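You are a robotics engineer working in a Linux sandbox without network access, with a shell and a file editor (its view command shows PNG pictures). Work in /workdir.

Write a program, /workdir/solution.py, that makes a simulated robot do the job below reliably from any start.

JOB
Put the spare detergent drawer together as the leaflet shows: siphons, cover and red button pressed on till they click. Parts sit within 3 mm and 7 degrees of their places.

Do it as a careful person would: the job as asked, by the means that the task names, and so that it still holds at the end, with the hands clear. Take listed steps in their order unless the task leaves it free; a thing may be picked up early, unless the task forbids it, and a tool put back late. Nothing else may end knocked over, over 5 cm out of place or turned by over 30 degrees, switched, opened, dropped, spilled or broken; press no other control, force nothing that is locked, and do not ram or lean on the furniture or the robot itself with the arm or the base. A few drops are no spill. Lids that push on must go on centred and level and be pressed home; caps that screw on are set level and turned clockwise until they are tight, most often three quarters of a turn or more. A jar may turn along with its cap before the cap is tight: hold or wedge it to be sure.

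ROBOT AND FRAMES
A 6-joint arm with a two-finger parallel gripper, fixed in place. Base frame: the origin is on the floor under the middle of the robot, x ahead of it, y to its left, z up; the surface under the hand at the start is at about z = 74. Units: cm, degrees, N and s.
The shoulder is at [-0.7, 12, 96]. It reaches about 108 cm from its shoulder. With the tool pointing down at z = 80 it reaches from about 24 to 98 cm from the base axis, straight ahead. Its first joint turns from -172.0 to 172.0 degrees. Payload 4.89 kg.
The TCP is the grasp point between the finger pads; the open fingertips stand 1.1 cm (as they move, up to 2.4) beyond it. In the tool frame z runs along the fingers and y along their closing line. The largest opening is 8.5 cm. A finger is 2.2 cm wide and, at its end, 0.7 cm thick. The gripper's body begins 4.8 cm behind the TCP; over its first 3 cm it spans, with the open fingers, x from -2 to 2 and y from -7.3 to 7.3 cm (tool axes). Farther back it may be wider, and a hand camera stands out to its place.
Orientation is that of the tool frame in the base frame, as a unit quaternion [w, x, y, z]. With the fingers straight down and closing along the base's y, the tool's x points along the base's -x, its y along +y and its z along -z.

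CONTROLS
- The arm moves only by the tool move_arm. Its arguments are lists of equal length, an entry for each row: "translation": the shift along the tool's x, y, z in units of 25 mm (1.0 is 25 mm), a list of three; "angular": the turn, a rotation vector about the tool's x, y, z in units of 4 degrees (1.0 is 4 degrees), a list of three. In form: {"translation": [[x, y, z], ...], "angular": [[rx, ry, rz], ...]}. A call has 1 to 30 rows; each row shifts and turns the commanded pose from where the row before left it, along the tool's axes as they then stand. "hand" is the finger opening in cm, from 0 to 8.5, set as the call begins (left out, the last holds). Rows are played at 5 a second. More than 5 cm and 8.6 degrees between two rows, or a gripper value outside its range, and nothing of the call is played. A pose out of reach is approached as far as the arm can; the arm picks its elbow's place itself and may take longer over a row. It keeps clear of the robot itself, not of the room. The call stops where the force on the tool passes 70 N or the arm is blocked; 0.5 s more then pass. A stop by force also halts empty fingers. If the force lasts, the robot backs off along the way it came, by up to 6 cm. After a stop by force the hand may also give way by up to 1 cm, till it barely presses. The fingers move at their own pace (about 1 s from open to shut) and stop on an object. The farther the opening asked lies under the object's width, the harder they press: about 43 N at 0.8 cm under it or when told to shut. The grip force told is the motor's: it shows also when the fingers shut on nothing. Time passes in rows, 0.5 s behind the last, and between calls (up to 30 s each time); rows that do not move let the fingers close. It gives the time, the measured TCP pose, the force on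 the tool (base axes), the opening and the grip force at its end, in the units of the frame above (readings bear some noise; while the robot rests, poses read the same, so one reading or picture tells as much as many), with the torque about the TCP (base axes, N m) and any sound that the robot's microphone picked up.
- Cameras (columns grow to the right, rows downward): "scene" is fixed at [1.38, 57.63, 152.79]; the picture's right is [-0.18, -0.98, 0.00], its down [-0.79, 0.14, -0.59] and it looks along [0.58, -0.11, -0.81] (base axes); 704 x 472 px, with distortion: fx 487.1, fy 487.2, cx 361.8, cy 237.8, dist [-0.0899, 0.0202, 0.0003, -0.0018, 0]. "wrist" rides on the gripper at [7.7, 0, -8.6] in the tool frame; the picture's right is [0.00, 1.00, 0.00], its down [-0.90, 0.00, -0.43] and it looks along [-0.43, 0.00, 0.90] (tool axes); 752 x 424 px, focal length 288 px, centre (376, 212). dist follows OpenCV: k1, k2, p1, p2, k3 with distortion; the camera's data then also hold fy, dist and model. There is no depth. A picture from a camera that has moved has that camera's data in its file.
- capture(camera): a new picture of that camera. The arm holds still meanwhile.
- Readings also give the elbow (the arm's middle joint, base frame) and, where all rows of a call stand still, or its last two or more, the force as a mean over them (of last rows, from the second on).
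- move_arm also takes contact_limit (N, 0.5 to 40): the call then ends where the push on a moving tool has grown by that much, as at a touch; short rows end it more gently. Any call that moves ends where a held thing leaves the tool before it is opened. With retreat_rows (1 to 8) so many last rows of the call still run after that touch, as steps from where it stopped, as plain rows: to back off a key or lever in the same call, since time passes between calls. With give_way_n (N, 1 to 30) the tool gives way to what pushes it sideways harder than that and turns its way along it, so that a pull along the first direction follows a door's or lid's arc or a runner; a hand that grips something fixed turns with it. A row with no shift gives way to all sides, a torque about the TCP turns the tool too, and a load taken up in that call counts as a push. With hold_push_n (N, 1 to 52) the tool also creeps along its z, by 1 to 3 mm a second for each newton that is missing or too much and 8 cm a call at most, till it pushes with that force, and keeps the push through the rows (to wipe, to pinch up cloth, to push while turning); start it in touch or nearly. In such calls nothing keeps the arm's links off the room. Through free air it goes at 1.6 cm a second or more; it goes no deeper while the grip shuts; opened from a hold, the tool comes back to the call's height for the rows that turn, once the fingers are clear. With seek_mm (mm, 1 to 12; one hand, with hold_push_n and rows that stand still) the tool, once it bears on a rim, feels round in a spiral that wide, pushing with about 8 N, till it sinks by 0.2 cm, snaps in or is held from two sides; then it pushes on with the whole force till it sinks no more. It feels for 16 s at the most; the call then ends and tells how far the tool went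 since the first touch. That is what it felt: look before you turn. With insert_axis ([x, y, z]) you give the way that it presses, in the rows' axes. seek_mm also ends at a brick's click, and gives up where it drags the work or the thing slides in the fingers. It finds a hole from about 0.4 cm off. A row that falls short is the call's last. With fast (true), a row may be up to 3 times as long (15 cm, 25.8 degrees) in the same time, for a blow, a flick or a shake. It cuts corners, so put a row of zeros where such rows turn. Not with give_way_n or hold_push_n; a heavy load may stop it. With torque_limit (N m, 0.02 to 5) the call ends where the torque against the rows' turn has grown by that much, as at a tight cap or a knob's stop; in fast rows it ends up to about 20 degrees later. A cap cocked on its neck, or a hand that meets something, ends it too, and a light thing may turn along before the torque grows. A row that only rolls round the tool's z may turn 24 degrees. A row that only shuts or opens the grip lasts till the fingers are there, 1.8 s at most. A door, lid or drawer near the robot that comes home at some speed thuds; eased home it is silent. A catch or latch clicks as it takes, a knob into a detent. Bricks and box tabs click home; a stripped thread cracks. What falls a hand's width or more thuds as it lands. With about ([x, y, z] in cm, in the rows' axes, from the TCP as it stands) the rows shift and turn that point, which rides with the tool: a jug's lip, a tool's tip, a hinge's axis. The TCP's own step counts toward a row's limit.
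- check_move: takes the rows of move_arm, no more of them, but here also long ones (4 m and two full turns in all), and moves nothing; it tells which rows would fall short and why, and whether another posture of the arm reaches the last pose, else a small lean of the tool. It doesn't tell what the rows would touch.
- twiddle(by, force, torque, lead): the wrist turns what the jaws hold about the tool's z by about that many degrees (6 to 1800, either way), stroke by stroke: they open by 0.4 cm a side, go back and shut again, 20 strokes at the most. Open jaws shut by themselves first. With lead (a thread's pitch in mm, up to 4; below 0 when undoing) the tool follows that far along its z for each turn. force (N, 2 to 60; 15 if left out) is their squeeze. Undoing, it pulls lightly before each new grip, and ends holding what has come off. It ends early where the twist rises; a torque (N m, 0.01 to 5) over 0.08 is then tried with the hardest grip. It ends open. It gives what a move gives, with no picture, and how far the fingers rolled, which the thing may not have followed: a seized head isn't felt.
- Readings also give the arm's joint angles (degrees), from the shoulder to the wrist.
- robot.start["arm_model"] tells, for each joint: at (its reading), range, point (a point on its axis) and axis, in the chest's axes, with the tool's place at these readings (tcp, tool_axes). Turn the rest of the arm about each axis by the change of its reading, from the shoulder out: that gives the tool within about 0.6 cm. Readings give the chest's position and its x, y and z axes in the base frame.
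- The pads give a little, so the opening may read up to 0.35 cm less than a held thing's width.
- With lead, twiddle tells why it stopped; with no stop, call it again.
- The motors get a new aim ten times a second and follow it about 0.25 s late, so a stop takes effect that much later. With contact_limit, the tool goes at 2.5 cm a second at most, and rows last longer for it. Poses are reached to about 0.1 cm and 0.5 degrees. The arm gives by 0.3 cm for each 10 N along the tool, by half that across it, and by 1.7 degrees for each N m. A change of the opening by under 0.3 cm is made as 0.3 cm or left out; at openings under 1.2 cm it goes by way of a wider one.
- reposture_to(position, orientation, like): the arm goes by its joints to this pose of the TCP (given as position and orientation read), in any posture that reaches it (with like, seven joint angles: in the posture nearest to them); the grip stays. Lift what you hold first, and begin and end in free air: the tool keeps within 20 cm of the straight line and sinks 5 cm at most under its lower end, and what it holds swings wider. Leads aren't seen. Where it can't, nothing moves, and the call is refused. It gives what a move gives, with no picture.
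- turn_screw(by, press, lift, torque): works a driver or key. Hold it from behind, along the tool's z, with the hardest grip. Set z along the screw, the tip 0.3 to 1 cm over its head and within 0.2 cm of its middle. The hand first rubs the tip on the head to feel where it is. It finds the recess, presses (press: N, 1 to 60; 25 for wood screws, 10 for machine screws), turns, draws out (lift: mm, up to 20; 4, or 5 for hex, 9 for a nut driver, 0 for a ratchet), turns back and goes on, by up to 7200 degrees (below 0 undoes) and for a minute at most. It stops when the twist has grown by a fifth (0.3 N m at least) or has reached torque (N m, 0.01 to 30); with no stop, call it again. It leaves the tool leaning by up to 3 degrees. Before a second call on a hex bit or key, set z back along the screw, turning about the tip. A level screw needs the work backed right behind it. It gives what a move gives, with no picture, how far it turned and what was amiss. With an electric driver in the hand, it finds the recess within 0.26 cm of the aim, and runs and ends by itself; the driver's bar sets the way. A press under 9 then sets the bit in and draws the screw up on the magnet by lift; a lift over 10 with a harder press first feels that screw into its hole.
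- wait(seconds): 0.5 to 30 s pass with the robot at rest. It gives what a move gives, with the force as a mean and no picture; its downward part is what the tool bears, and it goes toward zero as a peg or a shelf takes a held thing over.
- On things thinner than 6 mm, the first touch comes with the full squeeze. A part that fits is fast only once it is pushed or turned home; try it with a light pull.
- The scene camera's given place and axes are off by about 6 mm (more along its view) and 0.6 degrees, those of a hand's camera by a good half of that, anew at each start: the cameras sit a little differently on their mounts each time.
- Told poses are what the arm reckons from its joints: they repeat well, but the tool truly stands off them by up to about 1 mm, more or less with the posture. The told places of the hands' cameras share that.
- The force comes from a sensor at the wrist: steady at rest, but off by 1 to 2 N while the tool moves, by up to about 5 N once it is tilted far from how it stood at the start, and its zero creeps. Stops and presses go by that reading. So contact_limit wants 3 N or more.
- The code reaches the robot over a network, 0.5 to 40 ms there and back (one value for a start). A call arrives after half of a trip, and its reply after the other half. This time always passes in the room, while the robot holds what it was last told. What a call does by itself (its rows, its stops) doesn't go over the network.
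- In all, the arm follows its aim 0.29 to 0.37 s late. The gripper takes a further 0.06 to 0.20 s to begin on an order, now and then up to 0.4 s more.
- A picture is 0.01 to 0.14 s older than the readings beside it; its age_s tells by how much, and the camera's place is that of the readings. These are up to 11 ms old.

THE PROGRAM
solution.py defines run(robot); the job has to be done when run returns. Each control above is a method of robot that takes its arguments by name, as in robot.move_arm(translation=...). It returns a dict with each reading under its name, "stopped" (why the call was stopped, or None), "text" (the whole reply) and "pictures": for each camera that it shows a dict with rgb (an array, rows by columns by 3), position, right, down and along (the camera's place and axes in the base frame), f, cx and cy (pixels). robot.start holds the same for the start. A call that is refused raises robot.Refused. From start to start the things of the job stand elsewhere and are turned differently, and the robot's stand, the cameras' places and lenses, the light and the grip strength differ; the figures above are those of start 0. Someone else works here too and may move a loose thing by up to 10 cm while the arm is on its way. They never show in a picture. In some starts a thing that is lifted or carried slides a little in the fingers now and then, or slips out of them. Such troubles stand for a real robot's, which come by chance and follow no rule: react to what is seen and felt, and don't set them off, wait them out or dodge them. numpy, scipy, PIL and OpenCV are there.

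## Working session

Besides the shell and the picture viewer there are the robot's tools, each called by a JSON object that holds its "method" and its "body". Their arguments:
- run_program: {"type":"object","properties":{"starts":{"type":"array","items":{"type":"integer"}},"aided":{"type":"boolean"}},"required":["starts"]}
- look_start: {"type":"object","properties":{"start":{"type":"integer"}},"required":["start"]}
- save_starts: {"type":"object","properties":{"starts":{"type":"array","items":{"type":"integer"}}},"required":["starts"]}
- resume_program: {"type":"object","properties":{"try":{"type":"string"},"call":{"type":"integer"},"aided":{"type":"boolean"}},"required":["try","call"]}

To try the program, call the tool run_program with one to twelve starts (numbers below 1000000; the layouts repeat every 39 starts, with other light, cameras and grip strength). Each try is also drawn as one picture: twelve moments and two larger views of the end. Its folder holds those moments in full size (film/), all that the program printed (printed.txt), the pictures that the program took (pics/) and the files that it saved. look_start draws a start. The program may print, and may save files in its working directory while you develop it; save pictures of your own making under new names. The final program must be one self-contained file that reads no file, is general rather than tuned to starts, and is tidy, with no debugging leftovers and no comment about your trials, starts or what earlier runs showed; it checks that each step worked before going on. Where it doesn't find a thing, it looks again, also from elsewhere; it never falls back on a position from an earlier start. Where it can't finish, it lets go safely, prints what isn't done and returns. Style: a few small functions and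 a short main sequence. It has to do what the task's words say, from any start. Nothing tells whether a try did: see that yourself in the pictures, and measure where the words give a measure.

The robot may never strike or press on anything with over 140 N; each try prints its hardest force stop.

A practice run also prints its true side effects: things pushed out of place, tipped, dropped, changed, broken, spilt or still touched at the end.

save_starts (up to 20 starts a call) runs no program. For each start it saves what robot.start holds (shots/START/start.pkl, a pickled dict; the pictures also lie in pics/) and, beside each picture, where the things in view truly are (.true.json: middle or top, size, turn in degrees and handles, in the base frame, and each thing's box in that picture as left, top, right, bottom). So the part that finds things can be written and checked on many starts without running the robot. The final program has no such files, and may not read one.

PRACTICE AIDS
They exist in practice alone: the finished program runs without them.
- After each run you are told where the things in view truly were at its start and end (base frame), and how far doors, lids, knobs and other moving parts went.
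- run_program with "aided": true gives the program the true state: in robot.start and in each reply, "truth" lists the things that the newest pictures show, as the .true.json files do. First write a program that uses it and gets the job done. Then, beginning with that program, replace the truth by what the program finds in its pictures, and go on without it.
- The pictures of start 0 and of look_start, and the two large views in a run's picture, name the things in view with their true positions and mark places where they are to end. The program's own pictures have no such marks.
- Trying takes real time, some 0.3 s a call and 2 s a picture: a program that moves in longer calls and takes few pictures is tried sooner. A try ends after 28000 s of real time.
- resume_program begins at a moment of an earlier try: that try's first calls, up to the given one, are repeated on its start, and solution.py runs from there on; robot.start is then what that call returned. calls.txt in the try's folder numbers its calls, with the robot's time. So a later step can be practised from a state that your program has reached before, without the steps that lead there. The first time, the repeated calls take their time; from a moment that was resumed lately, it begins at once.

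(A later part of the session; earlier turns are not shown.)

View /workdir/tmp/a.png

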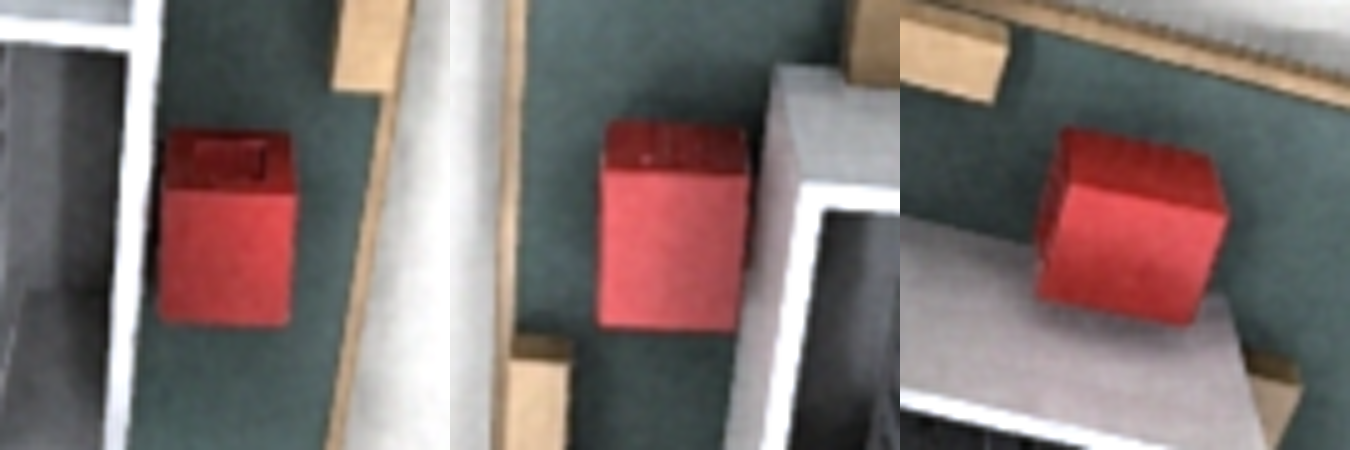

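```bash
cd /workdir && wc -l src/* && cat src/10_geom.py src/15_models.py
```

```text
  194 src/10_geom.py
   88 src/15_models.py
  107 src/20_view.py
  183 src/22_fit.py
  124 src/24_parts.py
  197 src/26_find.py
  155 src/30_arm.py
  192 src/40_plan.py
  155 src/50_work.py
  240 src/60_skills.py
   16 src/90_main.py
 1651 total
import functools
import itertools
import re
from collections import namedtuple

import cv2
import numpy as np
from scipy.optimize import least_squares
from scipy.spatial.transform import Rotation

X, Y, Z = np.eye(3)


# ---------------------------------------------------------------- geometry

def unit(v):
    v = np.asarray(v, float)
    return v / np.maximum(np.linalg.norm(v, axis=-1, keepdims=True), 1e-12)


def frame(rot=np.eye(3), pos=(0, 0, 0)):
    out = np.eye(4)
    out[:3, :3], out[:3, 3] = rot, pos
    return out


def shift(x=0.0, y=0.0, z=0.0):
    return frame(pos=(x, y, z))


def turn(axis, degrees):
    return frame(Rotation.from_rotvec(unit(axis) * np.radians(degrees)).as_matrix())


def inv(pose):
    return frame(pose[:3, :3].T, -pose[:3, :3].T @ pose[:3, 3])


def apply(pose, points):
    return np.asarray(points, float) @ pose[:3, :3].T + pose[:3, 3]


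def rotvec(pose):
    return Rotation.from_matrix(pose[:3, :3]).as_rotvec()


def from_twist(twist):
    return frame(Rotation.from_rotvec(twist[3:]).as_matrix(), twist[:3])


def to_twist(pose):
    return np.r_[pose[:3, 3], rotvec(pose)]


def adjoint(pose):
    """The matrix that takes a twist from a pose's own frame to the frame that the pose is given in."""
    rot = pose[:3, :3]
    return np.block([[rot, np.cross(np.eye(3), pose[:3, 3]) @ rot], [0 * rot, rot]])


def apart(a, b):
    """Distance in cm and angle in degrees between two poses."""
    twist = to_twist(inv(a) @ b)
    return np.linalg.norm(twist[:3]), np.degrees(np.linalg.norm(twist[3:]))


def tilt(pose):
    """The angle in degrees between a pose's z axis and straight up."""
    return np.degrees(np.arccos(np.clip(pose[2, 2], -1, 1)))


def spread(cm, degrees):
    """Standard deviations of a twist."""
    return np.r_[np.broadcast_to(cm, 3), np.radians(np.broadcast_to(degrees, 3))]


class Shape:
    """A rigid body of boxes (x0, x1, y0, y1, z0, z1[, fillet]) and upright rods
    (x, y, radius, z0, z1), with bores (x, y, radius, z) and printed patches (flat boxes)."""

    def __init__(self, boxes=(), rods=(), bores=(), patches=(), step=0.25):
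        self.boxes = np.array([b[:6] for b in boxes], float).reshape(-1, 3, 2)
        self.rods = np.array(rods, float).reshape(-1, 5)
        self.hulls = [np.array(list(itertools.product(*b))) for b in self.boxes]
        self.hulls += [np.vstack([ring(x, y, r, z, 16) for z in ends]) for x, y, r, *ends in self.rods]
        self.corners = np.vstack(self.hulls)
        self.low, self.high = self.corners.min(0), self.corners.max(0)
        self.middle = (self.low + self.high) / 2
        rows = [e for b in boxes for e in box_edges(b, step) if self.is_ridge(*e)]
        for x, y, r, z0, z1 in self.rods:
            rims = rim_edges(x, y, r, z0, 1, -1, step) + rim_edges(x, y, r, z1, 1, 1, step)
            rows += [e for e in rims if self.is_ridge(*e)]
            rows += [((x, y, z), side * Z, 0 * Z, 0 * Z, r)
                     for side in (-1, 1) for z in np.arange(z0 + step / 2, z1, step)]
        for x, y, r, z in bores:
            rows += rim_edges(x, y, r, z, -1, 1, step)
        for patch in patches:
            rows += patch_edges(patch, step)
        self.at, self.along, self.face_a, self.face_b, self.fillet = map(np.array, zip(*rows))
        self.skin = self.at + self.fillet[:, None] * (self.face_a + self.face_b)

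    def is_ridge(self, at, along, a, b, fillet):
        corner = at + fillet * (a + b)
        return (self.distance(corner + 0.02 * np.array([a + b, a - b, b - a])) > 0).all()

    def near(self, points, margin):
        """Which points lie within a margin of the body's bounding box."""
        return ((points > self.low - margin) & (points < self.high + margin)).all(-1)

    def distance(self, points):
        """Signed distance of points from the body."""
        out = np.full(len(points), np.inf)
        for box in self.boxes:
            d = np.maximum(box[:, 0] - points, points - box[:, 1])
            out = np.minimum(out, np.linalg.norm(np.maximum(d, 0), axis=1) + np.minimum(d.max(1), 0))
        for x, y, r, z0, z1 in self.rods:
            d = np.c_[np.hypot(points[:, 0] - x, points[:, 1] - y) - r,
                      np.maximum(z0 - points[:, 2], points[:, 2] - z1)]
            out = np.minimum(out, np.linalg.norm(np.maximum(d, 0), axis=1) + np.minimum(d.max(1), 0))
        return out

    def hides(self, points, eye, grow=0.0):
        """Which points the body hides from the eye."""
        ray = points - eye
        ray = np.where(np.abs(ray) < 1e-9, 1e-9, ray)
        hidden = np.zeros(len(points), bool)
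        for box in self.boxes:
            a, b = (box[:, 0] - grow - eye) / ray, (box[:, 1] + grow - eye) / ray
            near, far = np.minimum(a, b).max(1), np.maximum(a, b).min(1)
            hidden |= (near < far) & (near < 1) & (far > 0)
        for x, y, r, z0, z1 in self.rods:
            off, flat = eye[:2] - (x, y), ray[:, :2]
            square = (flat ** 2).sum(1)
            mid = -(flat @ off) / square
            half = mid ** 2 - (off @ off - (r + grow) ** 2) / square
            half = np.sqrt(np.maximum(half, 0))
            a, b = (z0 - grow - eye[2]) / ray[:, 2], (z1 + grow - eye[2]) / ray[:, 2]
            near, far = np.maximum(mid - half, np.minimum(a, b)), np.minimum(mid + half, np.maximum(a, b))
            hidden |= (near < far) & (near < 1) & (far > 0)
        return hidden

    def edges(self, eye):
        """The edge points that the eye sees: place, direction, outward normal, whether
        the edge is an outline, and the sample's number."""
        to_eye = unit(eye - self.at)
        see_a, see_b = (self.face_a * to_eye).sum(1) > 0, (self.face_b * to_eye).sum(1) > 0
        mean = self.face_a + self.face_b
        round_side = ~mean.any(1)
        side = unit(np.cross(self.along, to_eye))
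        side[(side * mean).sum(1) < 0] *= -1
        outline = (see_a != see_b) | round_side
        points = self.at + self.fillet[:, None] * np.where(outline[:, None], side, unit(mean))
        lifted = self.at + self.fillet[:, None] * np.where(round_side[:, None], side, mean)
        lifted += 0.02 * np.where(round_side[:, None], side, mean)
        keep = np.flatnonzero(see_a | see_b | round_side)
        keep = keep[~self.hides(lifted[keep], eye)]
        return points[keep], self.along[keep], side[keep], outline[keep], keep


def ring(x, y, radius, z, count):
    angle = np.arange(count) * 2 * np.pi / count
    return np.c_[x + radius * np.cos(angle), y + radius * np.sin(angle), np.full(count, z)]


def marks(low, high, step):
    count = max(1, int((high - low) / step))
    return low + (np.arange(count) + 0.5) * (high - low) / count


def box_edges(box, step):
    span, fillet = np.reshape(box[:6], (3, 2)), box[6] if len(box) > 6 else 0.0
    axes = np.eye(3)
    for k, i, j in itertools.product(range(3), (0, 1), (0, 1)):
        m, n = (k + 1) % 3, (k + 2) % 3
        a, b = axes[m] * (2 * i - 1), axes[n] * (2 * j - 1)
        corner = axes[m] * span[m, i] + axes[n] * span[n, j] - fillet * (a + b)
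        for s in marks(span[k, 0] + fillet, span[k, 1] - fillet, step):
            yield corner + s * axes[k], axes[k], a, b, fillet


def rim_edges(x, y, radius, z, outward, up, step):
    spokes = ring(0, 0, 1, 0, max(12, int(2 * np.pi * radius / step)))
    return [((x, y, z) + radius * s, np.cross(Z, s), outward * s, up * Z, 0.0) for s in spokes]


def patch_edges(patch, step):
    span, normal = np.reshape(patch[:6], (3, 2)), np.asarray(patch[6], float)
    rows = []
    for k, m in itertools.permutations(np.flatnonzero(normal == 0)):
        for end, s in itertools.product(span[m], marks(*span[k], step)):
            at = span[:, 0].copy()
            at[k], at[m] = s, end
            rows.append((at, np.eye(3)[k], normal, normal, 0.0))
    return rows
# ---------------------------------------------------------------- models (cm)
# The tub's frame: x to its right, y to its back, z up from the board.

def mirrored(*boxes):
    """Each box together with its mirror image across x = 0."""
    return [b for box in boxes for b in (box, (-box[1], -box[0]) + box[2:])]


def open_box(half_x, half_y, height, wall, fillet=0.0):
    return mirrored((half_x - wall, half_x, -half_y, half_y, 0, height, fillet)) + [
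        (-half_x, half_x, -half_y, wall - half_y, 0, height, fillet),
        (-half_x, half_x, half_y - wall, half_y, 0, height, fillet),
        (-half_x, half_x, -half_y, half_y, 0, 0.25)]


TABLE_Z = 74.0
BOARD_THICKNESS = 1.1
RIM = 4.6
PIPES = {"green siphon": (3.035, 0.81), "blue siphon": (3.035, -5.31)}
TUB_WALLS = open_box(6.62, 8.53, RIM, 0.29) + [
    (-7.22, 7.22, -8.53, -8.24, 0, RIM), (-0.54, -0.245, -8.53, 8.53, 0, RIM),
    (-0.3, 6.4, 3.71, 4.01, 0, RIM), (-0.3, 6.4, -2.41, -2.11, 0, RIM),
    (-4.61, -2.21, 8.5, 11.02, 0, 2.99), (-3.89, -2.925, 9.35, 10.32, 2.99, 4.39)]
TUB_RIBS = [xs + ys + (0, RIM - 0.01) for xs in ((-6.4, -5.94), (-0.925, -0.5))
            for ys in ((4.215, 4.505), (3.52, 3.81), (-3.46, -3.17))]
TUB_RIBS += [xs + ys + (0, RIM - 0.01) for xs in ((-0.3, 0.15), (5.94, 6.4))
             for ys in ((6.32, 6.615), (5.63, 5.925))]
TUB = Shape(TUB_WALLS + TUB_RIBS, [xy + (0.5, 0.25, 3.1) for xy in PIPES.values()], step=0.35)
PIPE_MARKS = Shape(rods=[xy + (1.6, 0.2, 0.3) for xy in PIPES.values()], step=5)
BOARD = Shape([(-31, 31, -14.75, 12.25, -BOARD_THICKNESS, 0)], step=5)
RACKS = Shape([(-25.2, -15.2, -8.5, -7.9, 0, 1.2), (-25.2, -15.2, -11.1, -10.5, 0, 1.2),
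               (-26.1, -22.9, 5.05, 5.67, 0, 1.1), (-26.1, -22.9, 6.05, 6.65, 0, 1.1),
               (23.4, 26.6, -8.5, -7.9, 0, 1.1), (23.4, 26.6, -7.5, -6.9, 0, 1.1),
               (-4.5, 2.5, 11.1, 12, 0, 1.2)] + mirrored((6.6, 8.2, -7, 7, 0, 1.2)), step=5)
GRILLE_RACK = (25.0, -7.7, 3.0)
LEAFLET, LEAFLET_PLACE = Shape([(-30, 25, 0, 20, 0, 32)], step=50), shift(0, 14.5, -BOARD_THICKNESS) @ turn(X, -31)

SIPHON = Shape(rods=[(0, 0, 0.81, 0, 2.39), (0, 0, 1.01, 2.39, 3.88)], step=0.12)
TAB = (-1.6, 1.6, -0.61, 0.61, 4.6, 5.9, 0.15)
GRILLE = Shape([(-3.2, 3.2, -0.15, 0.15, 0, 4.6), TAB], step=0.2)
GATE = Shape([(-2.81, 2.81, -0.13, 0.13, 0, 4.6), TAB], step=0.2)
COVER = Shape([(-3.56, 3.56, -6.17, 6.17, 0.78, 1.0), (-2.19, 2.19, -0.6, 0.6, 1.0, 2.48, 0.12),
               (-3.2, 3.2, -5.9, 5.9, 0, 0.78)], bores=[(0, y, 1.55, 1.0) for y in (-3.3, 3.3)])
BUTTON = Shape([(-1, 1, -1, 1, 0, 2.4, 0.08)], step=0.1)
LEDGE = (-6.3, -1.0, 0, 0.37, 4.55, 4.87)
PANEL = Shape([(-7.8, 7.8, -1.6, 0, 0, 6.6, 0.2), LEDGE]
              + mirrored((7.3, 7.8, 0, 0.84, 1.4, 4.8), (6.7, 7.3, 0.47, 0.84, 1.4, 4.8)),
              patches=[(-4.07, 4.07, -1.6, -1.6, 1.0, 3.1, -Y), (-7.45, 7.45, -1.6, -1.6, 3.8, 6.06, -Y)])
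INSERT = Shape(open_box(2.8, 2.3, 5.78, 0.28), step=0.2)

# The hand, in the tool's frame.
WIDE_OPEN = 8.5
PALM = (-2.2, 2.2, -4, 4, -9, -4.6)
DOWN = frame(np.diag([-1.0, 1, -1]))


def fingertip(gap):
    """How far the fingertips stand beyond the TCP at an opening."""
    return np.sqrt(5.75 ** 2 - (gap / 2 - 0.57) ** 2) - 3.33


def finger_boxes(gap):
    inner, tip = gap / 2, fingertip(gap)
    boxes = [(-1.1, 1.1, inner, inner + 0.75, tip - 1.0, tip),
             (-1.1, 1.1, inner, inner + 1.1, tip - 2.2, tip - 1.0),
             (-1.1, 1.1, inner, inner + 1.5, tip - 3.8, tip - 2.2),
             (-1.5, 1.5, inner + 0.1, inner + 3.1, tip - 5.8, tip - 3.8),
             (-2.0, 2.0, 0.6 * inner, max(inner + 3.1, 6.4), -9.0, tip - 5.8)]
    return boxes + [b[:2] + (-b[3], -b[2]) + b[4:] for b in boxes]


def corners(box, grow=0.0):
    return np.array(list(itertools.product(*(np.reshape(box[:6], (3, 2)) + (-grow, grow)))))


@functools.cache
def hand_cloud(gap):
    """The hand as points with radii: the fingers' surfaces, the body, the camera and the wrist."""
    points = []
    for box, step in zip(finger_boxes(gap), itertools.cycle((0.38, 0.56, 0.76, 1.0, 1.4))):
        spans = np.reshape(box, (3, 2))
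        full = np.array(list(itertools.product(*(np.linspace(a, b, int((b - a) / step) + 2) for a, b in spans))))
        skin = full[np.isclose(full[:, :, None], spans).any((1, 2))]
        points.append(np.c_[skin, np.full(len(skin), 0.3 * (step - 0.38))])
    body = [(0, 0, -7, 2.5), (0, 0, -19, 5), (0, 0, -24, 6)] + [(0, 0, z, 4.6) for z in (-11, -13, -15)]
    collar = [(*point, 1.2) for point in ring(0, 0, 3.4, -8.5, 16)]
    camera = [(4, 0, -10, 2.8), (7.7, -1, -9.9, 3.3), (7.7, 1, -9.9, 3.3)]
    return np.vstack(points + [body, collar, camera])
```

```bash
cd /workdir && cat src/20_view.py src/22_fit.py src/24_parts.py
```

```text
# ---------------------------------------------------------------- pictures

# Ranges of hue (degrees), saturation and value, once the table top is made neutral.
TONES = {
    "red": ((-20, 14), (0.4, 2), (0.1, 2)),
    "yellow": ((39, 66), (0.5, 2), (0.08, 2)),
    "green": ((95, 150), (0.36, 2), (0.14, 2)),
    "teal": ((168, 198), (0.42, 2), (0.16, 2)),
    "pale blue": ((203, 222), (0.27, 0.6), (0.28, 2)),
    "blue": ((219, 248), (0.5, 2), (0.12, 2)),
    "mat": ((125, 205), (0.08, 0.4), (0.1, 0.45)),
    "pale": (None, (-1, 0.2), (0.42, 2)),
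    "plastic": ((200, 285), (0.055, 0.38), (0.12, 2)),
}


class View:
    """An undistorted, white-balanced picture with the pose of its camera."""

    def __init__(self, picture, gain=None):
        rgb = np.asarray(picture["rgb"])
        self.f, self.centre = picture["f"], np.array([picture["cx"], picture["cy"]]) - 0.5
        if picture.get("dist") is not None:
            lens = np.array([[self.f, 0, self.centre[0]], [0, self.f, self.centre[1]], [0, 0, 1]])
            rgb = cv2.undistort(rgb, lens, np.asarray(picture["dist"], float))
        self.gain = white_gain(rgb) if gain is None else gain
        self.rgb = cv2.GaussianBlur((rgb * self.gain).astype(np.float32), (0, 0), 0.6)
        axes = np.stack([picture[k] for k in ("right", "down", "along")], 1)
        self.pose = self.told = frame(Rotation.from_matrix(axes).as_matrix(), picture["position"])
        self.clear = np.ones(rgb.shape[:2], np.uint8)
        self.tool, self.fingers, self.tones = None, None, {}

    def ride(self, mount, fault, gap):
        """Note that the camera rides on the hand, by a fault off its told mount."""
        self.tool, self.pose = self.told @ inv(mount), self.told @ fault
        self.fingers = Shape(finger_boxes(gap), step=50)
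        for box in finger_boxes(gap) + [PALM]:
            self.fill(self.clear, apply(self.tool, corners(box, 0.08)), 0)
        return self

    def fill(self, mask, points, value):
        outline = cv2.convexHull(np.round(8 * np.clip(self.project(points), -3e3, 3e3)).astype(np.int32))
        cv2.fillConvexPoly(mask, outline, value, shift=3)

    def silhouette(self, shape, pose):
        mask = np.zeros_like(self.clear)
        for hull in shape.hulls:
            self.fill(mask, apply(pose, hull), 1)
        return mask

    def pixels(self, local):
        return self.centre + self.f * local[..., :2] / np.maximum(local[..., 2:], 0.5)

    def project(self, points):
        return self.pixels(apply(inv(self.pose), points))

    def on_plane(self, pixel, z):
        ray = self.pose[:3, :3] @ np.r_[(np.asarray(pixel) - self.centre) / self.f, 1]
        return self.pose[:3, 3] + ray * (z - self.pose[2, 3]) / min(ray[2], -1e-3)

    def inside(self, pixels, margin=4):
        return ((pixels >= margin) & (pixels < np.array(self.clear.shape[::-1]) - margin)).all(-1)

    def tone(self, name, strictness=1.0):
        """How much each pixel looks like a colour, from 0 to 1. Less strictness admits glare, blur and shade."""
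        if (name, strictness) not in self.tones:
            smooth = cv2.GaussianBlur(self.rgb, (0, 0), 1.0 if name == "plastic" else 0.3)
            hue, saturation, value = cv2.split(cv2.cvtColor(smooth, cv2.COLOR_RGB2HSV))
            hues, saturations, values = TONES[name]
            like = within(saturation, np.multiply(saturations, (strictness, 1)), 0.03)
            like *= within(value, np.multiply(values, (strictness ** 2, 1)), 0.06)
            if hues:
                like *= within((hue - hues[0] + 30) % 360 + hues[0] - 30, hues, 4)
            self.tones[name, strictness] = like.astype(np.float32)
        return self.tones[name, strictness]

    def plan(self, image, points):
        """An image of this view looked up at points in space; zero where they are out of sight."""
        pixels = self.project(points)
        seen = self.inside(pixels, 1) & (sample(self.clear, pixels) > 0)
        values = sample(image, pixels)
        return values * (seen if values.ndim == seen.ndim else seen[..., None])


def within(values, limits, softness):
    return np.clip(0.5 + np.minimum(values - limits[0], limits[1] - values) / softness, 0, 1)


def white_gain(rgb):
    """Gains that turn the pale table top, the commonest bright colour, into a light neutral grey."""
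    flat = cv2.blur(rgb.astype(np.float32), (7, 7))[::4, ::4].reshape(-1, 3) + 1
    flat = flat[flat.min(1) >= 0.7 * np.percentile(flat.min(1), 90)]
    tint = np.log(flat[:, ::2] / flat[:, 1:2])
    trials = tint[::max(1, len(tint) // 100)]
    alike = np.linalg.norm(tint - trials[:, None], axis=2) < 0.02
    return 0.68 / np.median(flat[alike[alike.sum(1).argmax()]], axis=0)


def sample(image, pixels):
    pixels = pixels.astype(np.float32)
    return cv2.remap(image, pixels[..., 0], pixels[..., 1], cv2.INTER_LINEAR, borderMode=cv2.BORDER_REPLICATE)


def grid(centre, half_x, half_y, step):
    """Points of a level grid about a pose's origin, in that pose's x and y."""
    xs, ys = np.meshgrid(np.arange(-half_x, half_x + 1e-6, step), np.arange(-half_y, half_y + 1e-6, step))
    return apply(centre, np.stack([xs, ys, 0 * xs], -1))
# ---------------------------------------------------------------- fitting models to edges

class Body:
    """A shape with its looks: the tone within its outline, and its typical edge contrast."""

    def __init__(self, shape, filling=None, contrast=0.05, bright_top=False):
        self.shape, self.filling, self.contrast, self.bright_top = shape, filling, contrast, bright_top


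class Trace:
    """The strength of a picture's edges across each visible edge of a posed body."""

    def __init__(self, view, body, pose, reach, screens=()):
        local = inv(view.pose) @ pose
        points, along, outward, outline, numbers = body.shape.edges(inv(local)[:3, 3])
        seen = apply(local, points)
        pixels = view.pixels(seen)
        tangent = view.pixels(apply(local, points + 0.01 * along)) - pixels
        keep = view.inside(pixels) & (seen[:, 2] > 3)
        keep &= np.linalg.norm(tangent, axis=1) * seen[:, 2] > 0.0025 * view.f
        for shape, where in list(screens) + ([(view.fingers, view.tool)] if view.fingers else []):
            eye = apply(inv(where), view.pose[:3, 3])
            keep &= ~shape.hides(apply(inv(where) @ pose, points), eye, 0.05 * (shape is view.fingers))
        points, outward, outline, numbers, seen, pixels, tangent = (
            a[keep] for a in (points, outward, outline, numbers, seen, pixels, unit(tangent)))
        normal = tangent[:, ::-1] * (-1, 1)

        def side_of(direction):
            moved = view.pixels(apply(local, points + 0.01 * direction)) - pixels
            return np.where((moved * normal).sum(1) < 0, -1, 1)[:, None]

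        normal = normal * side_of(outward)
        pull = view.f / seen[:, 2:] * np.c_[normal, -(normal * seen[:, :2]).sum(1) / seen[:, 2]]
        own = pull @ local[:3, :3]
        self.by_body = np.c_[own, np.cross(points, own)]
        self.reach, self.outline, self.contrast = reach, outline, body.contrast
        offsets = np.arange(-np.ceil(reach) - 1.5, np.ceil(reach) + 1.6, 0.5)
        self.offsets = offsets[1:-1]
        self.strength = np.zeros((len(points), len(self.offsets)))
        if not len(points):
            return
        across = pixels[:, None] + offsets[:, None] * normal[:, None]
        profile = sum(sample(view.rgb, across + k * tangent[:, None]) for k in (-1.3, 0, 1.3)) / 3
        slope = profile[:, 2:] - profile[:, :-2]
        self.strength = np.linalg.norm(slope, axis=2)
        if body.filling:
            tone = view.tone(body.filling, 1.0 if body.filling == "plastic" else 0.65)
            inner = [sample(tone, across[:, 1:-1] - k * normal[:, None]) for k in (1.5, 2.5)]
            self.strength *= 0.15 + 0.85 * np.maximum(*inner)
        if body.bright_top:
            a, b = body.shape.face_a[numbers], body.shape.face_b[numbers]
            top = np.maximum(a[:, 2], b[:, 2]) > 0.7
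            falling = -side_of(a + b - Z) * slope.sum(2) / np.sqrt(3)
            self.strength[top] = np.maximum(falling[top], 0)

    def saturated(self, strength):
        return strength ** 2 / (strength ** 2 + self.contrast ** 2)

    def nearest(self):
        """The offset of the likeliest edge at each sample, in pixels, and its weight."""
        s, rows = self.strength, np.arange(len(self.strength))
        peaks = (s[:, 1:-1] >= s[:, :-2]) & (s[:, 1:-1] > s[:, 2:])
        merit = peaks * np.sqrt(s[:, 1:-1]) * np.exp(-0.5 * (self.offsets[1:-1] / (0.6 * self.reach)) ** 2)
        best = merit.argmax(1) + 1
        before, peak, after = s[rows, best - 1], s[rows, best], s[rows, best + 1]
        offset = self.offsets[best] + np.clip(0.25 * (before - after) / np.minimum(before - 2 * peak + after, -1e-9),
                                              -0.25, 0.25)
        weight = (merit.max(1) > 0) * self.saturated(peak) * np.where(self.outline, 1, 0.6)
        return offset, weight / (1 + (offset / (0.3 * self.reach)) ** 2)


def sweep(traces, jacobian):
    """The twist, in standard deviations, that lays the model's edges on the most picture edges."""
    merit = np.vstack([t.saturated(t.strength) for t in traces]).astype(np.float32)
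    if len(merit) < 8:
        return np.zeros(6)
    rng = np.random.default_rng(0)
    some = rng.permutation(len(merit))[:350]
    jacobian, merit, offsets = jacobian[some], merit[some], traces[0].offsets
    rows, centres = np.arange(len(merit)), np.zeros((1, 6))
    for width, blur in ((1, 3.5), (0.4, 2.5), (0.15, 1.5)):
        smooth = cv2.GaussianBlur(merit, (0, 1), blur)
        twists = centres[rng.integers(len(centres), size=900)] + width * rng.standard_normal((900, 6))
        twists[:len(centres)] = centres
        columns = np.clip(np.round(2 * (twists @ jacobian.T - offsets[0])).astype(int), 0, len(offsets) - 1)
        score = smooth[rows, columns].mean(1) - 0.002 * (twists ** 2).sum(1)
        centres = twists[np.argsort(-score)[:12]]
    return centres[0]


def fit(body, guess, views, sigma, screens=(), search=0, reaches=(4, 3, 2, 1.5, 1.5), pivot=None):
    """Refine a pose on the pictures. sigma is how far the guess may be off, as a twist about a pivot
    (level axes at the body's middle if none is given); search is how many pixels to look round first.
    Returns the pose and the share of the visible edges that the pictures confirm."""
    pivot = shift(*apply(guess, body.shape.middle)) if pivot is None else pivot
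    hinge, pose, traces = inv(guess) @ pivot, guess, []

    def trace_all(reach):
        found = [Trace(view, body, pose, reach, screens) for view in views]
        return found, np.vstack([t.by_body for t in found]) @ adjoint(hinge) * sigma

    if search:
        pose = pose @ hinge @ from_twist(sigma * sweep(*trace_all(search))) @ inv(hinge)
    for reach in reaches:
        traces, jacobian = trace_all(reach)
        if len(jacobian) < 8:
            return pose, 0.0
        offset, weight = map(np.concatenate, zip(*(t.nearest() for t in traces)))
        weight = weight / max(1, weight.sum() / 400) / 0.8 ** 2
        strayed = to_twist(inv(pivot) @ pose @ hinge) / sigma
        step = np.linalg.solve(jacobian.T @ (jacobian * weight[:, None]) + np.eye(6),
                               jacobian.T @ (weight * offset) - strayed)
        pose = pose @ hinge @ from_twist(sigma * step) @ inv(hinge)
    return pose, support(traces)


def support(traces):
    hits = [np.where(t.outline, 1, 0.5) * np.array([t.saturated(t.strength[:, np.abs(t.offsets) < 0.6].max(1))
                                                    * (np.abs(t.nearest()[0]) < 1), np.ones(len(t.outline))])
            for t in traces if len(t.outline)]
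    found, total = np.hstack(hits).sum(1) if hits else (0, 0)
    return found / (total + 4)


def level(shift_cm, lift_cm, yaw, lean):
    """Standard deviations of a twist for a thing that stands on level ground."""
    return spread((shift_cm, shift_cm, lift_cm), (lean, lean, yaw))


TUB_BODY = Body(TUB, bright_top=True)


def rough_tub(views):
    """Where the dark work board lies among the pale table, as a pose of the tub, or None."""
    centre = views[0].on_plane(views[0].centre, TABLE_Z + BOARD_THICKNESS)
    points = grid(frame(pos=centre), 100, 100, 1.0)
    plan = sum(v.plan(v.tone("mat") - v.tone("pale"), points) for v in views).astype(np.float32)
    mats = sum(v.plan(v.tone("mat"), points) for v in views).astype(np.float32)
    best = (0, None)
    for yaw in range(0, 180, 2):
        x, y, _ = np.abs(np.moveaxis(grid(turn(Z, -yaw), 40, 40, 1.0), -1, 0))
        board = ((x < 31) & (y < 13.5) & (x > 7)).astype(np.float32)
        border = ((x < 35) & (y < 17.5) & ((x > 31) | (y > 13.5))).astype(np.float32)
        score = cv2.matchTemplate(plan, board - 1.5 * border, cv2.TM_CCORR)
        score *= cv2.matchTemplate(mats, board, cv2.TM_CCORR) > 0.25 * board.sum()
        _, value, _, (col, row) = cv2.minMaxLoc(score)
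        if value > best[0]:
            best = (value, frame(pos=points[row + 40, col + 40]) @ turn(Z, yaw))
    return best[1]


def find_tub(views):
    """The tub's pose from an overview, or None. The board's two ways round are both tried."""
    board = rough_tub(views)
    if board is None:
        return None
    tries = []
    for yaw in (0, 180):
        guess = board @ turn(Z, yaw) @ shift(y=1.25)
        tries.append(fit(TUB_BODY, guess, views, level(0.8, 0.5, 1.5, 0.3), search=14))
    pose, share = max(tries, key=lambda t: t[1])
    return pose if share > 0.25 else None


def calibrate(views, tub, fault, height_error):
    """The tub's pose, the hand camera's true place on its mount, and how many of the views agreed.
    height_error is how far the tub's given height may be off."""
    placed = []
    for view in views:
        view.pose = view.told @ fault
        pose, share = fit(TUB_BODY, tub, [view], spread(0.5, 0.7), search=14)
        placed.append(inv(view.pose) @ pose if share > 0.3 else None)
    pairs = [(view.told, seen) for view, seen in zip(views, placed) if seen is not None]
    to_rim = shift(z=RIM)

    def misfit(x):
        where, camera = tub @ from_twist(x[:6]), from_twist(x[6:])
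        errors = [to_twist(inv(where @ to_rim) @ told @ camera @ seen @ to_rim) / spread(0.03, (0.2, 0.2, 0.06))
                  for told, seen in pairs]
        return np.r_[np.ravel(errors), x[6:] / spread(0.35, 0.4), where[:2, 2] / np.radians(0.05), x[2] / height_error]

    answer = least_squares(misfit, np.r_[np.zeros(6), to_twist(fault)], loss="soft_l1", f_scale=2)
    return tub @ from_twist(answer.x[:6]), from_twist(answer.x[6:]), len(pairs)
# ---------------------------------------------------------------- the parts

UPRIGHT, INVERTED = np.eye(4), turn(X, 180)
ON_FACE, ON_BACK = turn(X, 90), turn(X, -90)
ON_ENDS = [turn(Y, 90), turn(Y, -90)]


# A place to hold a part: its middle, the closing line, the width, how far the fingertips may
# pass the middle (best first), and a cost for using it.
Grip = namedtuple("Grip", "middle axis width depths cost")


class Part(Body):
    """A part of the drawer.

    seat is its place in the tub, entry the height over the seat at which it is clear of the tub, and
    short how far over the seat the fingers may have to let it go. period is the turn about its upright axis after
    which it is the same; rests are the ways it may lie, and from the awkward ones it takes two moves to stand it up.
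    It is pushed home at the point press; marks rates a pose by the print and holes in the pictures."""

    def __init__(self, name, shape, tone, seat, entry, period, rests, grips,
                 awkward=(INVERTED,), short=0.15, press=None, clicks=False, stands=True, marks=None):
        self.tone, self.tops_only = tone, shape is PANEL
        super().__init__(shape, None if self.tops_only else tone, 0.05 if shape is GRILLE else 0.03)
        self.name, self.seat, self.entry, self.short, self.period = name, seat, entry, short, period
        self.rests, self.grips, self.clicks, self.stands = rests, grips, clicks, stands
        self.halfway = [rest for rest in rests if not any(rest is other for other in (UPRIGHT, *awkward))]
        self.press = press or (0, 0, shape.high[2])
        self.marks = marks or (lambda pose, views: 0.0)
        self.radius = np.linalg.norm(shape.high - shape.middle)
        self.engaged = min(0.62 * entry, 1.8)
        self.twins = [turn(Z, yaw) for yaw in range(0, 360, period)]

    def rest_of(self, pose):
        """The way of lying that is nearest to a pose."""
        return max((rest @ twin for rest in self.rests for twin in self.twins), key=lambda r: r[2, :3] @ pose[2, :3])

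    def attitudes(self, anyhow):
        """The ways the part may lie on level ground, or else anyhow."""
        askew = [turn(X, lean) @ turn(Z, roll) for lean in range(20, 180, 28) for roll in range(0, self.period, 30)]
        for rest in askew if anyhow else self.rests:
            for yaw in np.arange(0, self.period if abs(rest[2, 2]) > 0.99 else 360, 24 if anyhow else 15):
                yield turn(Z, yaw) @ rest


def face_shades(pose, views, face, half):
    """The brightness over a patch of a part's face, from each view that sees the patch squarely enough."""
    points = grid(pose @ face, *half, min(half) / 8)
    for view in views:
        facing = unit(view.pose[:3, 3] - (pose @ face)[:3, 3]) @ (pose @ face)[:3, 2]
        shade = view.plan(view.rgb.max(2), points)
        if facing > 0.25 and shade.min() > 0:
            yield shade / shade.mean(), facing


def hole_marks(pose, views, top, half):
    """Positive where the underside shows a dark hole, negative where the top shows one."""
    score = 0.0
    for face, sign in ((INVERTED, 1), (shift(z=top), -1)):
        for shade, facing in face_shades(pose, views, face, (half, half)):
            score += sign * facing * np.clip(1 - shade[5:-5, 5:-5].mean() - 0.06, -0.06, 0.15)
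    return 2 * score


def button_marks(pose, views):
    ribs = sum(np.std(np.diff(shade.mean(1))) - np.std(np.diff(shade.mean(0)))
               for shade, _ in face_shades(pose, views, shift(z=BUTTON.high[2]), (0.65, 0.65)))
    return hole_marks(pose, views, BUTTON.high[2], 0.85) + np.clip(10 * ribs, -0.1, 0.1)


def panel_marks(pose, views):
    """Positive where the black band lies along the top of the panel's front and the ledge is on its back."""
    score = 0.0
    for face, sign in ((shift(0, -1.6, 3.3) @ ON_FACE, 1), (shift(0, 0, 3.3) @ ON_FACE @ turn(Y, 180), 0)):
        for shade, facing in face_shades(pose, views, face, (6.5, 2.5)):
            band = np.clip(shade[:5].mean() - shade[-5:].mean(), -0.6, 0.6)
            score += facing * (band - 0.2 if sign else 0.2 - abs(band))
    behind = [view for view in views if apply(inv(pose), view.pose[:3, 3])[1] > 3]
    ledge = fit(LEDGE_BODY, pose, behind, spread(0.05, 0.2), reaches=(2, 1.5))[1] - 0.25 if behind else 0
    return np.clip(score, -0.2, 0.2) + 0.4 * ledge


def siphon(colour):
    grips = [Grip((0, 0, z), turn(Z, yaw)[:3, 0], width, (0.9, 0.65, 0.45), cost)
             for yaw in range(0, 180, 15) for z, width, cost in ((3.1, 2.0, 0), (1.0, 1.6, 2))]
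    grips.append(Grip((0, 0, 1.94), Z, 3.88, (0.6, 0.3, 0.0), 1))
    return Part(f"{colour} siphon", SIPHON, colour, shift(*PIPES[f"{colour} siphon"], 0.45), 2.65, 15,
                [UPRIGHT, turn(X, 86), INVERTED], grips, clicks=True)


def slide(name, shape, tone, x, y):
    (_, half), (_, thin), _ = shape.boxes[0]
    grips = [Grip((0, 0, 5.3), Y, 1.2, (0.7, 0.45), 0), Grip((0, 0, 5.3), X, 3.2, (0.7, 0.45, 0.3, 0.15), 1)]
    grips += [Grip((0, 0, z), X, 2 * half, (0.6, 0.35, 0.15), 3) for z in (3.9, 2.3, 0.7)]
    grips += [Grip((side, 0, top / 2), Z, top, (0.6, 0.35, 0.15), 3) for side, top in ((0, 5.9), (-2.8, 4.6), (2.8, 4.6))]
    grips += [Grip((side * (half - 0.6), 0, z), Y, 2 * thin, (0.7, 0.4), 3) for side in (-1, 1) for z in (3.6, 0.6)]
    return Part(name, shape, tone, shift(x, y, 0.3), 4.3, 180, [UPRIGHT, turn(X, 84)], grips, stands=False)


LEDGE_BODY = Body(Shape([LEDGE]), contrast=0.03)
GREEN_SIPHON, BLUE_SIPHON = siphon("green"), siphon("blue")
GREY_GRILLE = slide("grey grille", GRILLE, "plastic", 3.045, 6.122)
TEAL_GATE = slide("teal gate", GATE, "teal", -3.435, 4.012)
BLUE_COVER = Part("siphon cover", COVER, "pale blue", shift(3.04, -2.255, 4.0), 0.6, 180, [UPRIGHT],
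                  [Grip((0, 0, 1.9), Y, 1.2, (0.65, 0.45), 0), Grip((0, 0, 1.9), X, 4.38, (0.65, 0.45), 1)],
                  clicks=True)
RED_BUTTON = Part("red button", BUTTON, "red", shift(-3.407, 9.835, 3.0), 1.4, 180,
                  [UPRIGHT, ON_FACE, ON_ENDS[0], INVERTED],
                  [Grip((0, 0, 1.6), axis, 2.0, (0.8, 0.6, 0.4, 0.0), 0) for axis in (X, Y)]
                  + [Grip((0, 0, 1.2), Z, 2.4, (0.6, 0.3, 0.0), 1)],
                  clicks=True, marks=button_marks)
FRONT_PANEL = Part("front panel", PANEL, "plastic", shift(0, -8.62, 0.1), 4.7, 360,
                   [UPRIGHT, ON_FACE, ON_BACK, INVERTED] + ON_ENDS,
                   [Grip((x, -0.8, 5.8), Y, 1.6, (0.8, 0.5, 0.2, -0.1), abs(x) / 4) for x in (0, -3, 3)]
                   + [Grip((x, 0.55, 3.1), X, 1.1, (0.45, 0.3, 0.2), 0.5) for x in (-7.25, 7.25)]
                   + [Grip((x, -0.8, 3.3), Z, 6.6, (0.55, 0.3), abs(x) / 4) for x in (0, -3, 3)],
                   awkward=(INVERTED, ON_BACK), press=(0, -0.8, 6.6), marks=panel_marks)
GEL_INSERT = Part("yellow insert", INSERT, "yellow", shift(-3.435, -5.85, 0.3), 4.5, 180,
                  [UPRIGHT, ON_FACE, ON_ENDS[0], INVERTED],
                  [Grip((0, 0, z), axis, width, (depth,), cost) for axis, width in ((X, 5.6), (Y, 4.6))
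                   for z, depth, cost in ((5.1, 0.9, 0), (5.1, 0.5, 1.5), (2.9, 0, 1), (0.7, 0.9, 1))]
                  + [Grip((0, 0, 2.89), Z, 5.78, (0.0, -0.6), 3)],
                  short=0.75, press=(0, 2.16, 5.78))
PARTS = [GREEN_SIPHON, BLUE_SIPHON, GREY_GRILLE, BLUE_COVER, TEAL_GATE, RED_BUTTON, FRONT_PANEL, GEL_INSERT]
```

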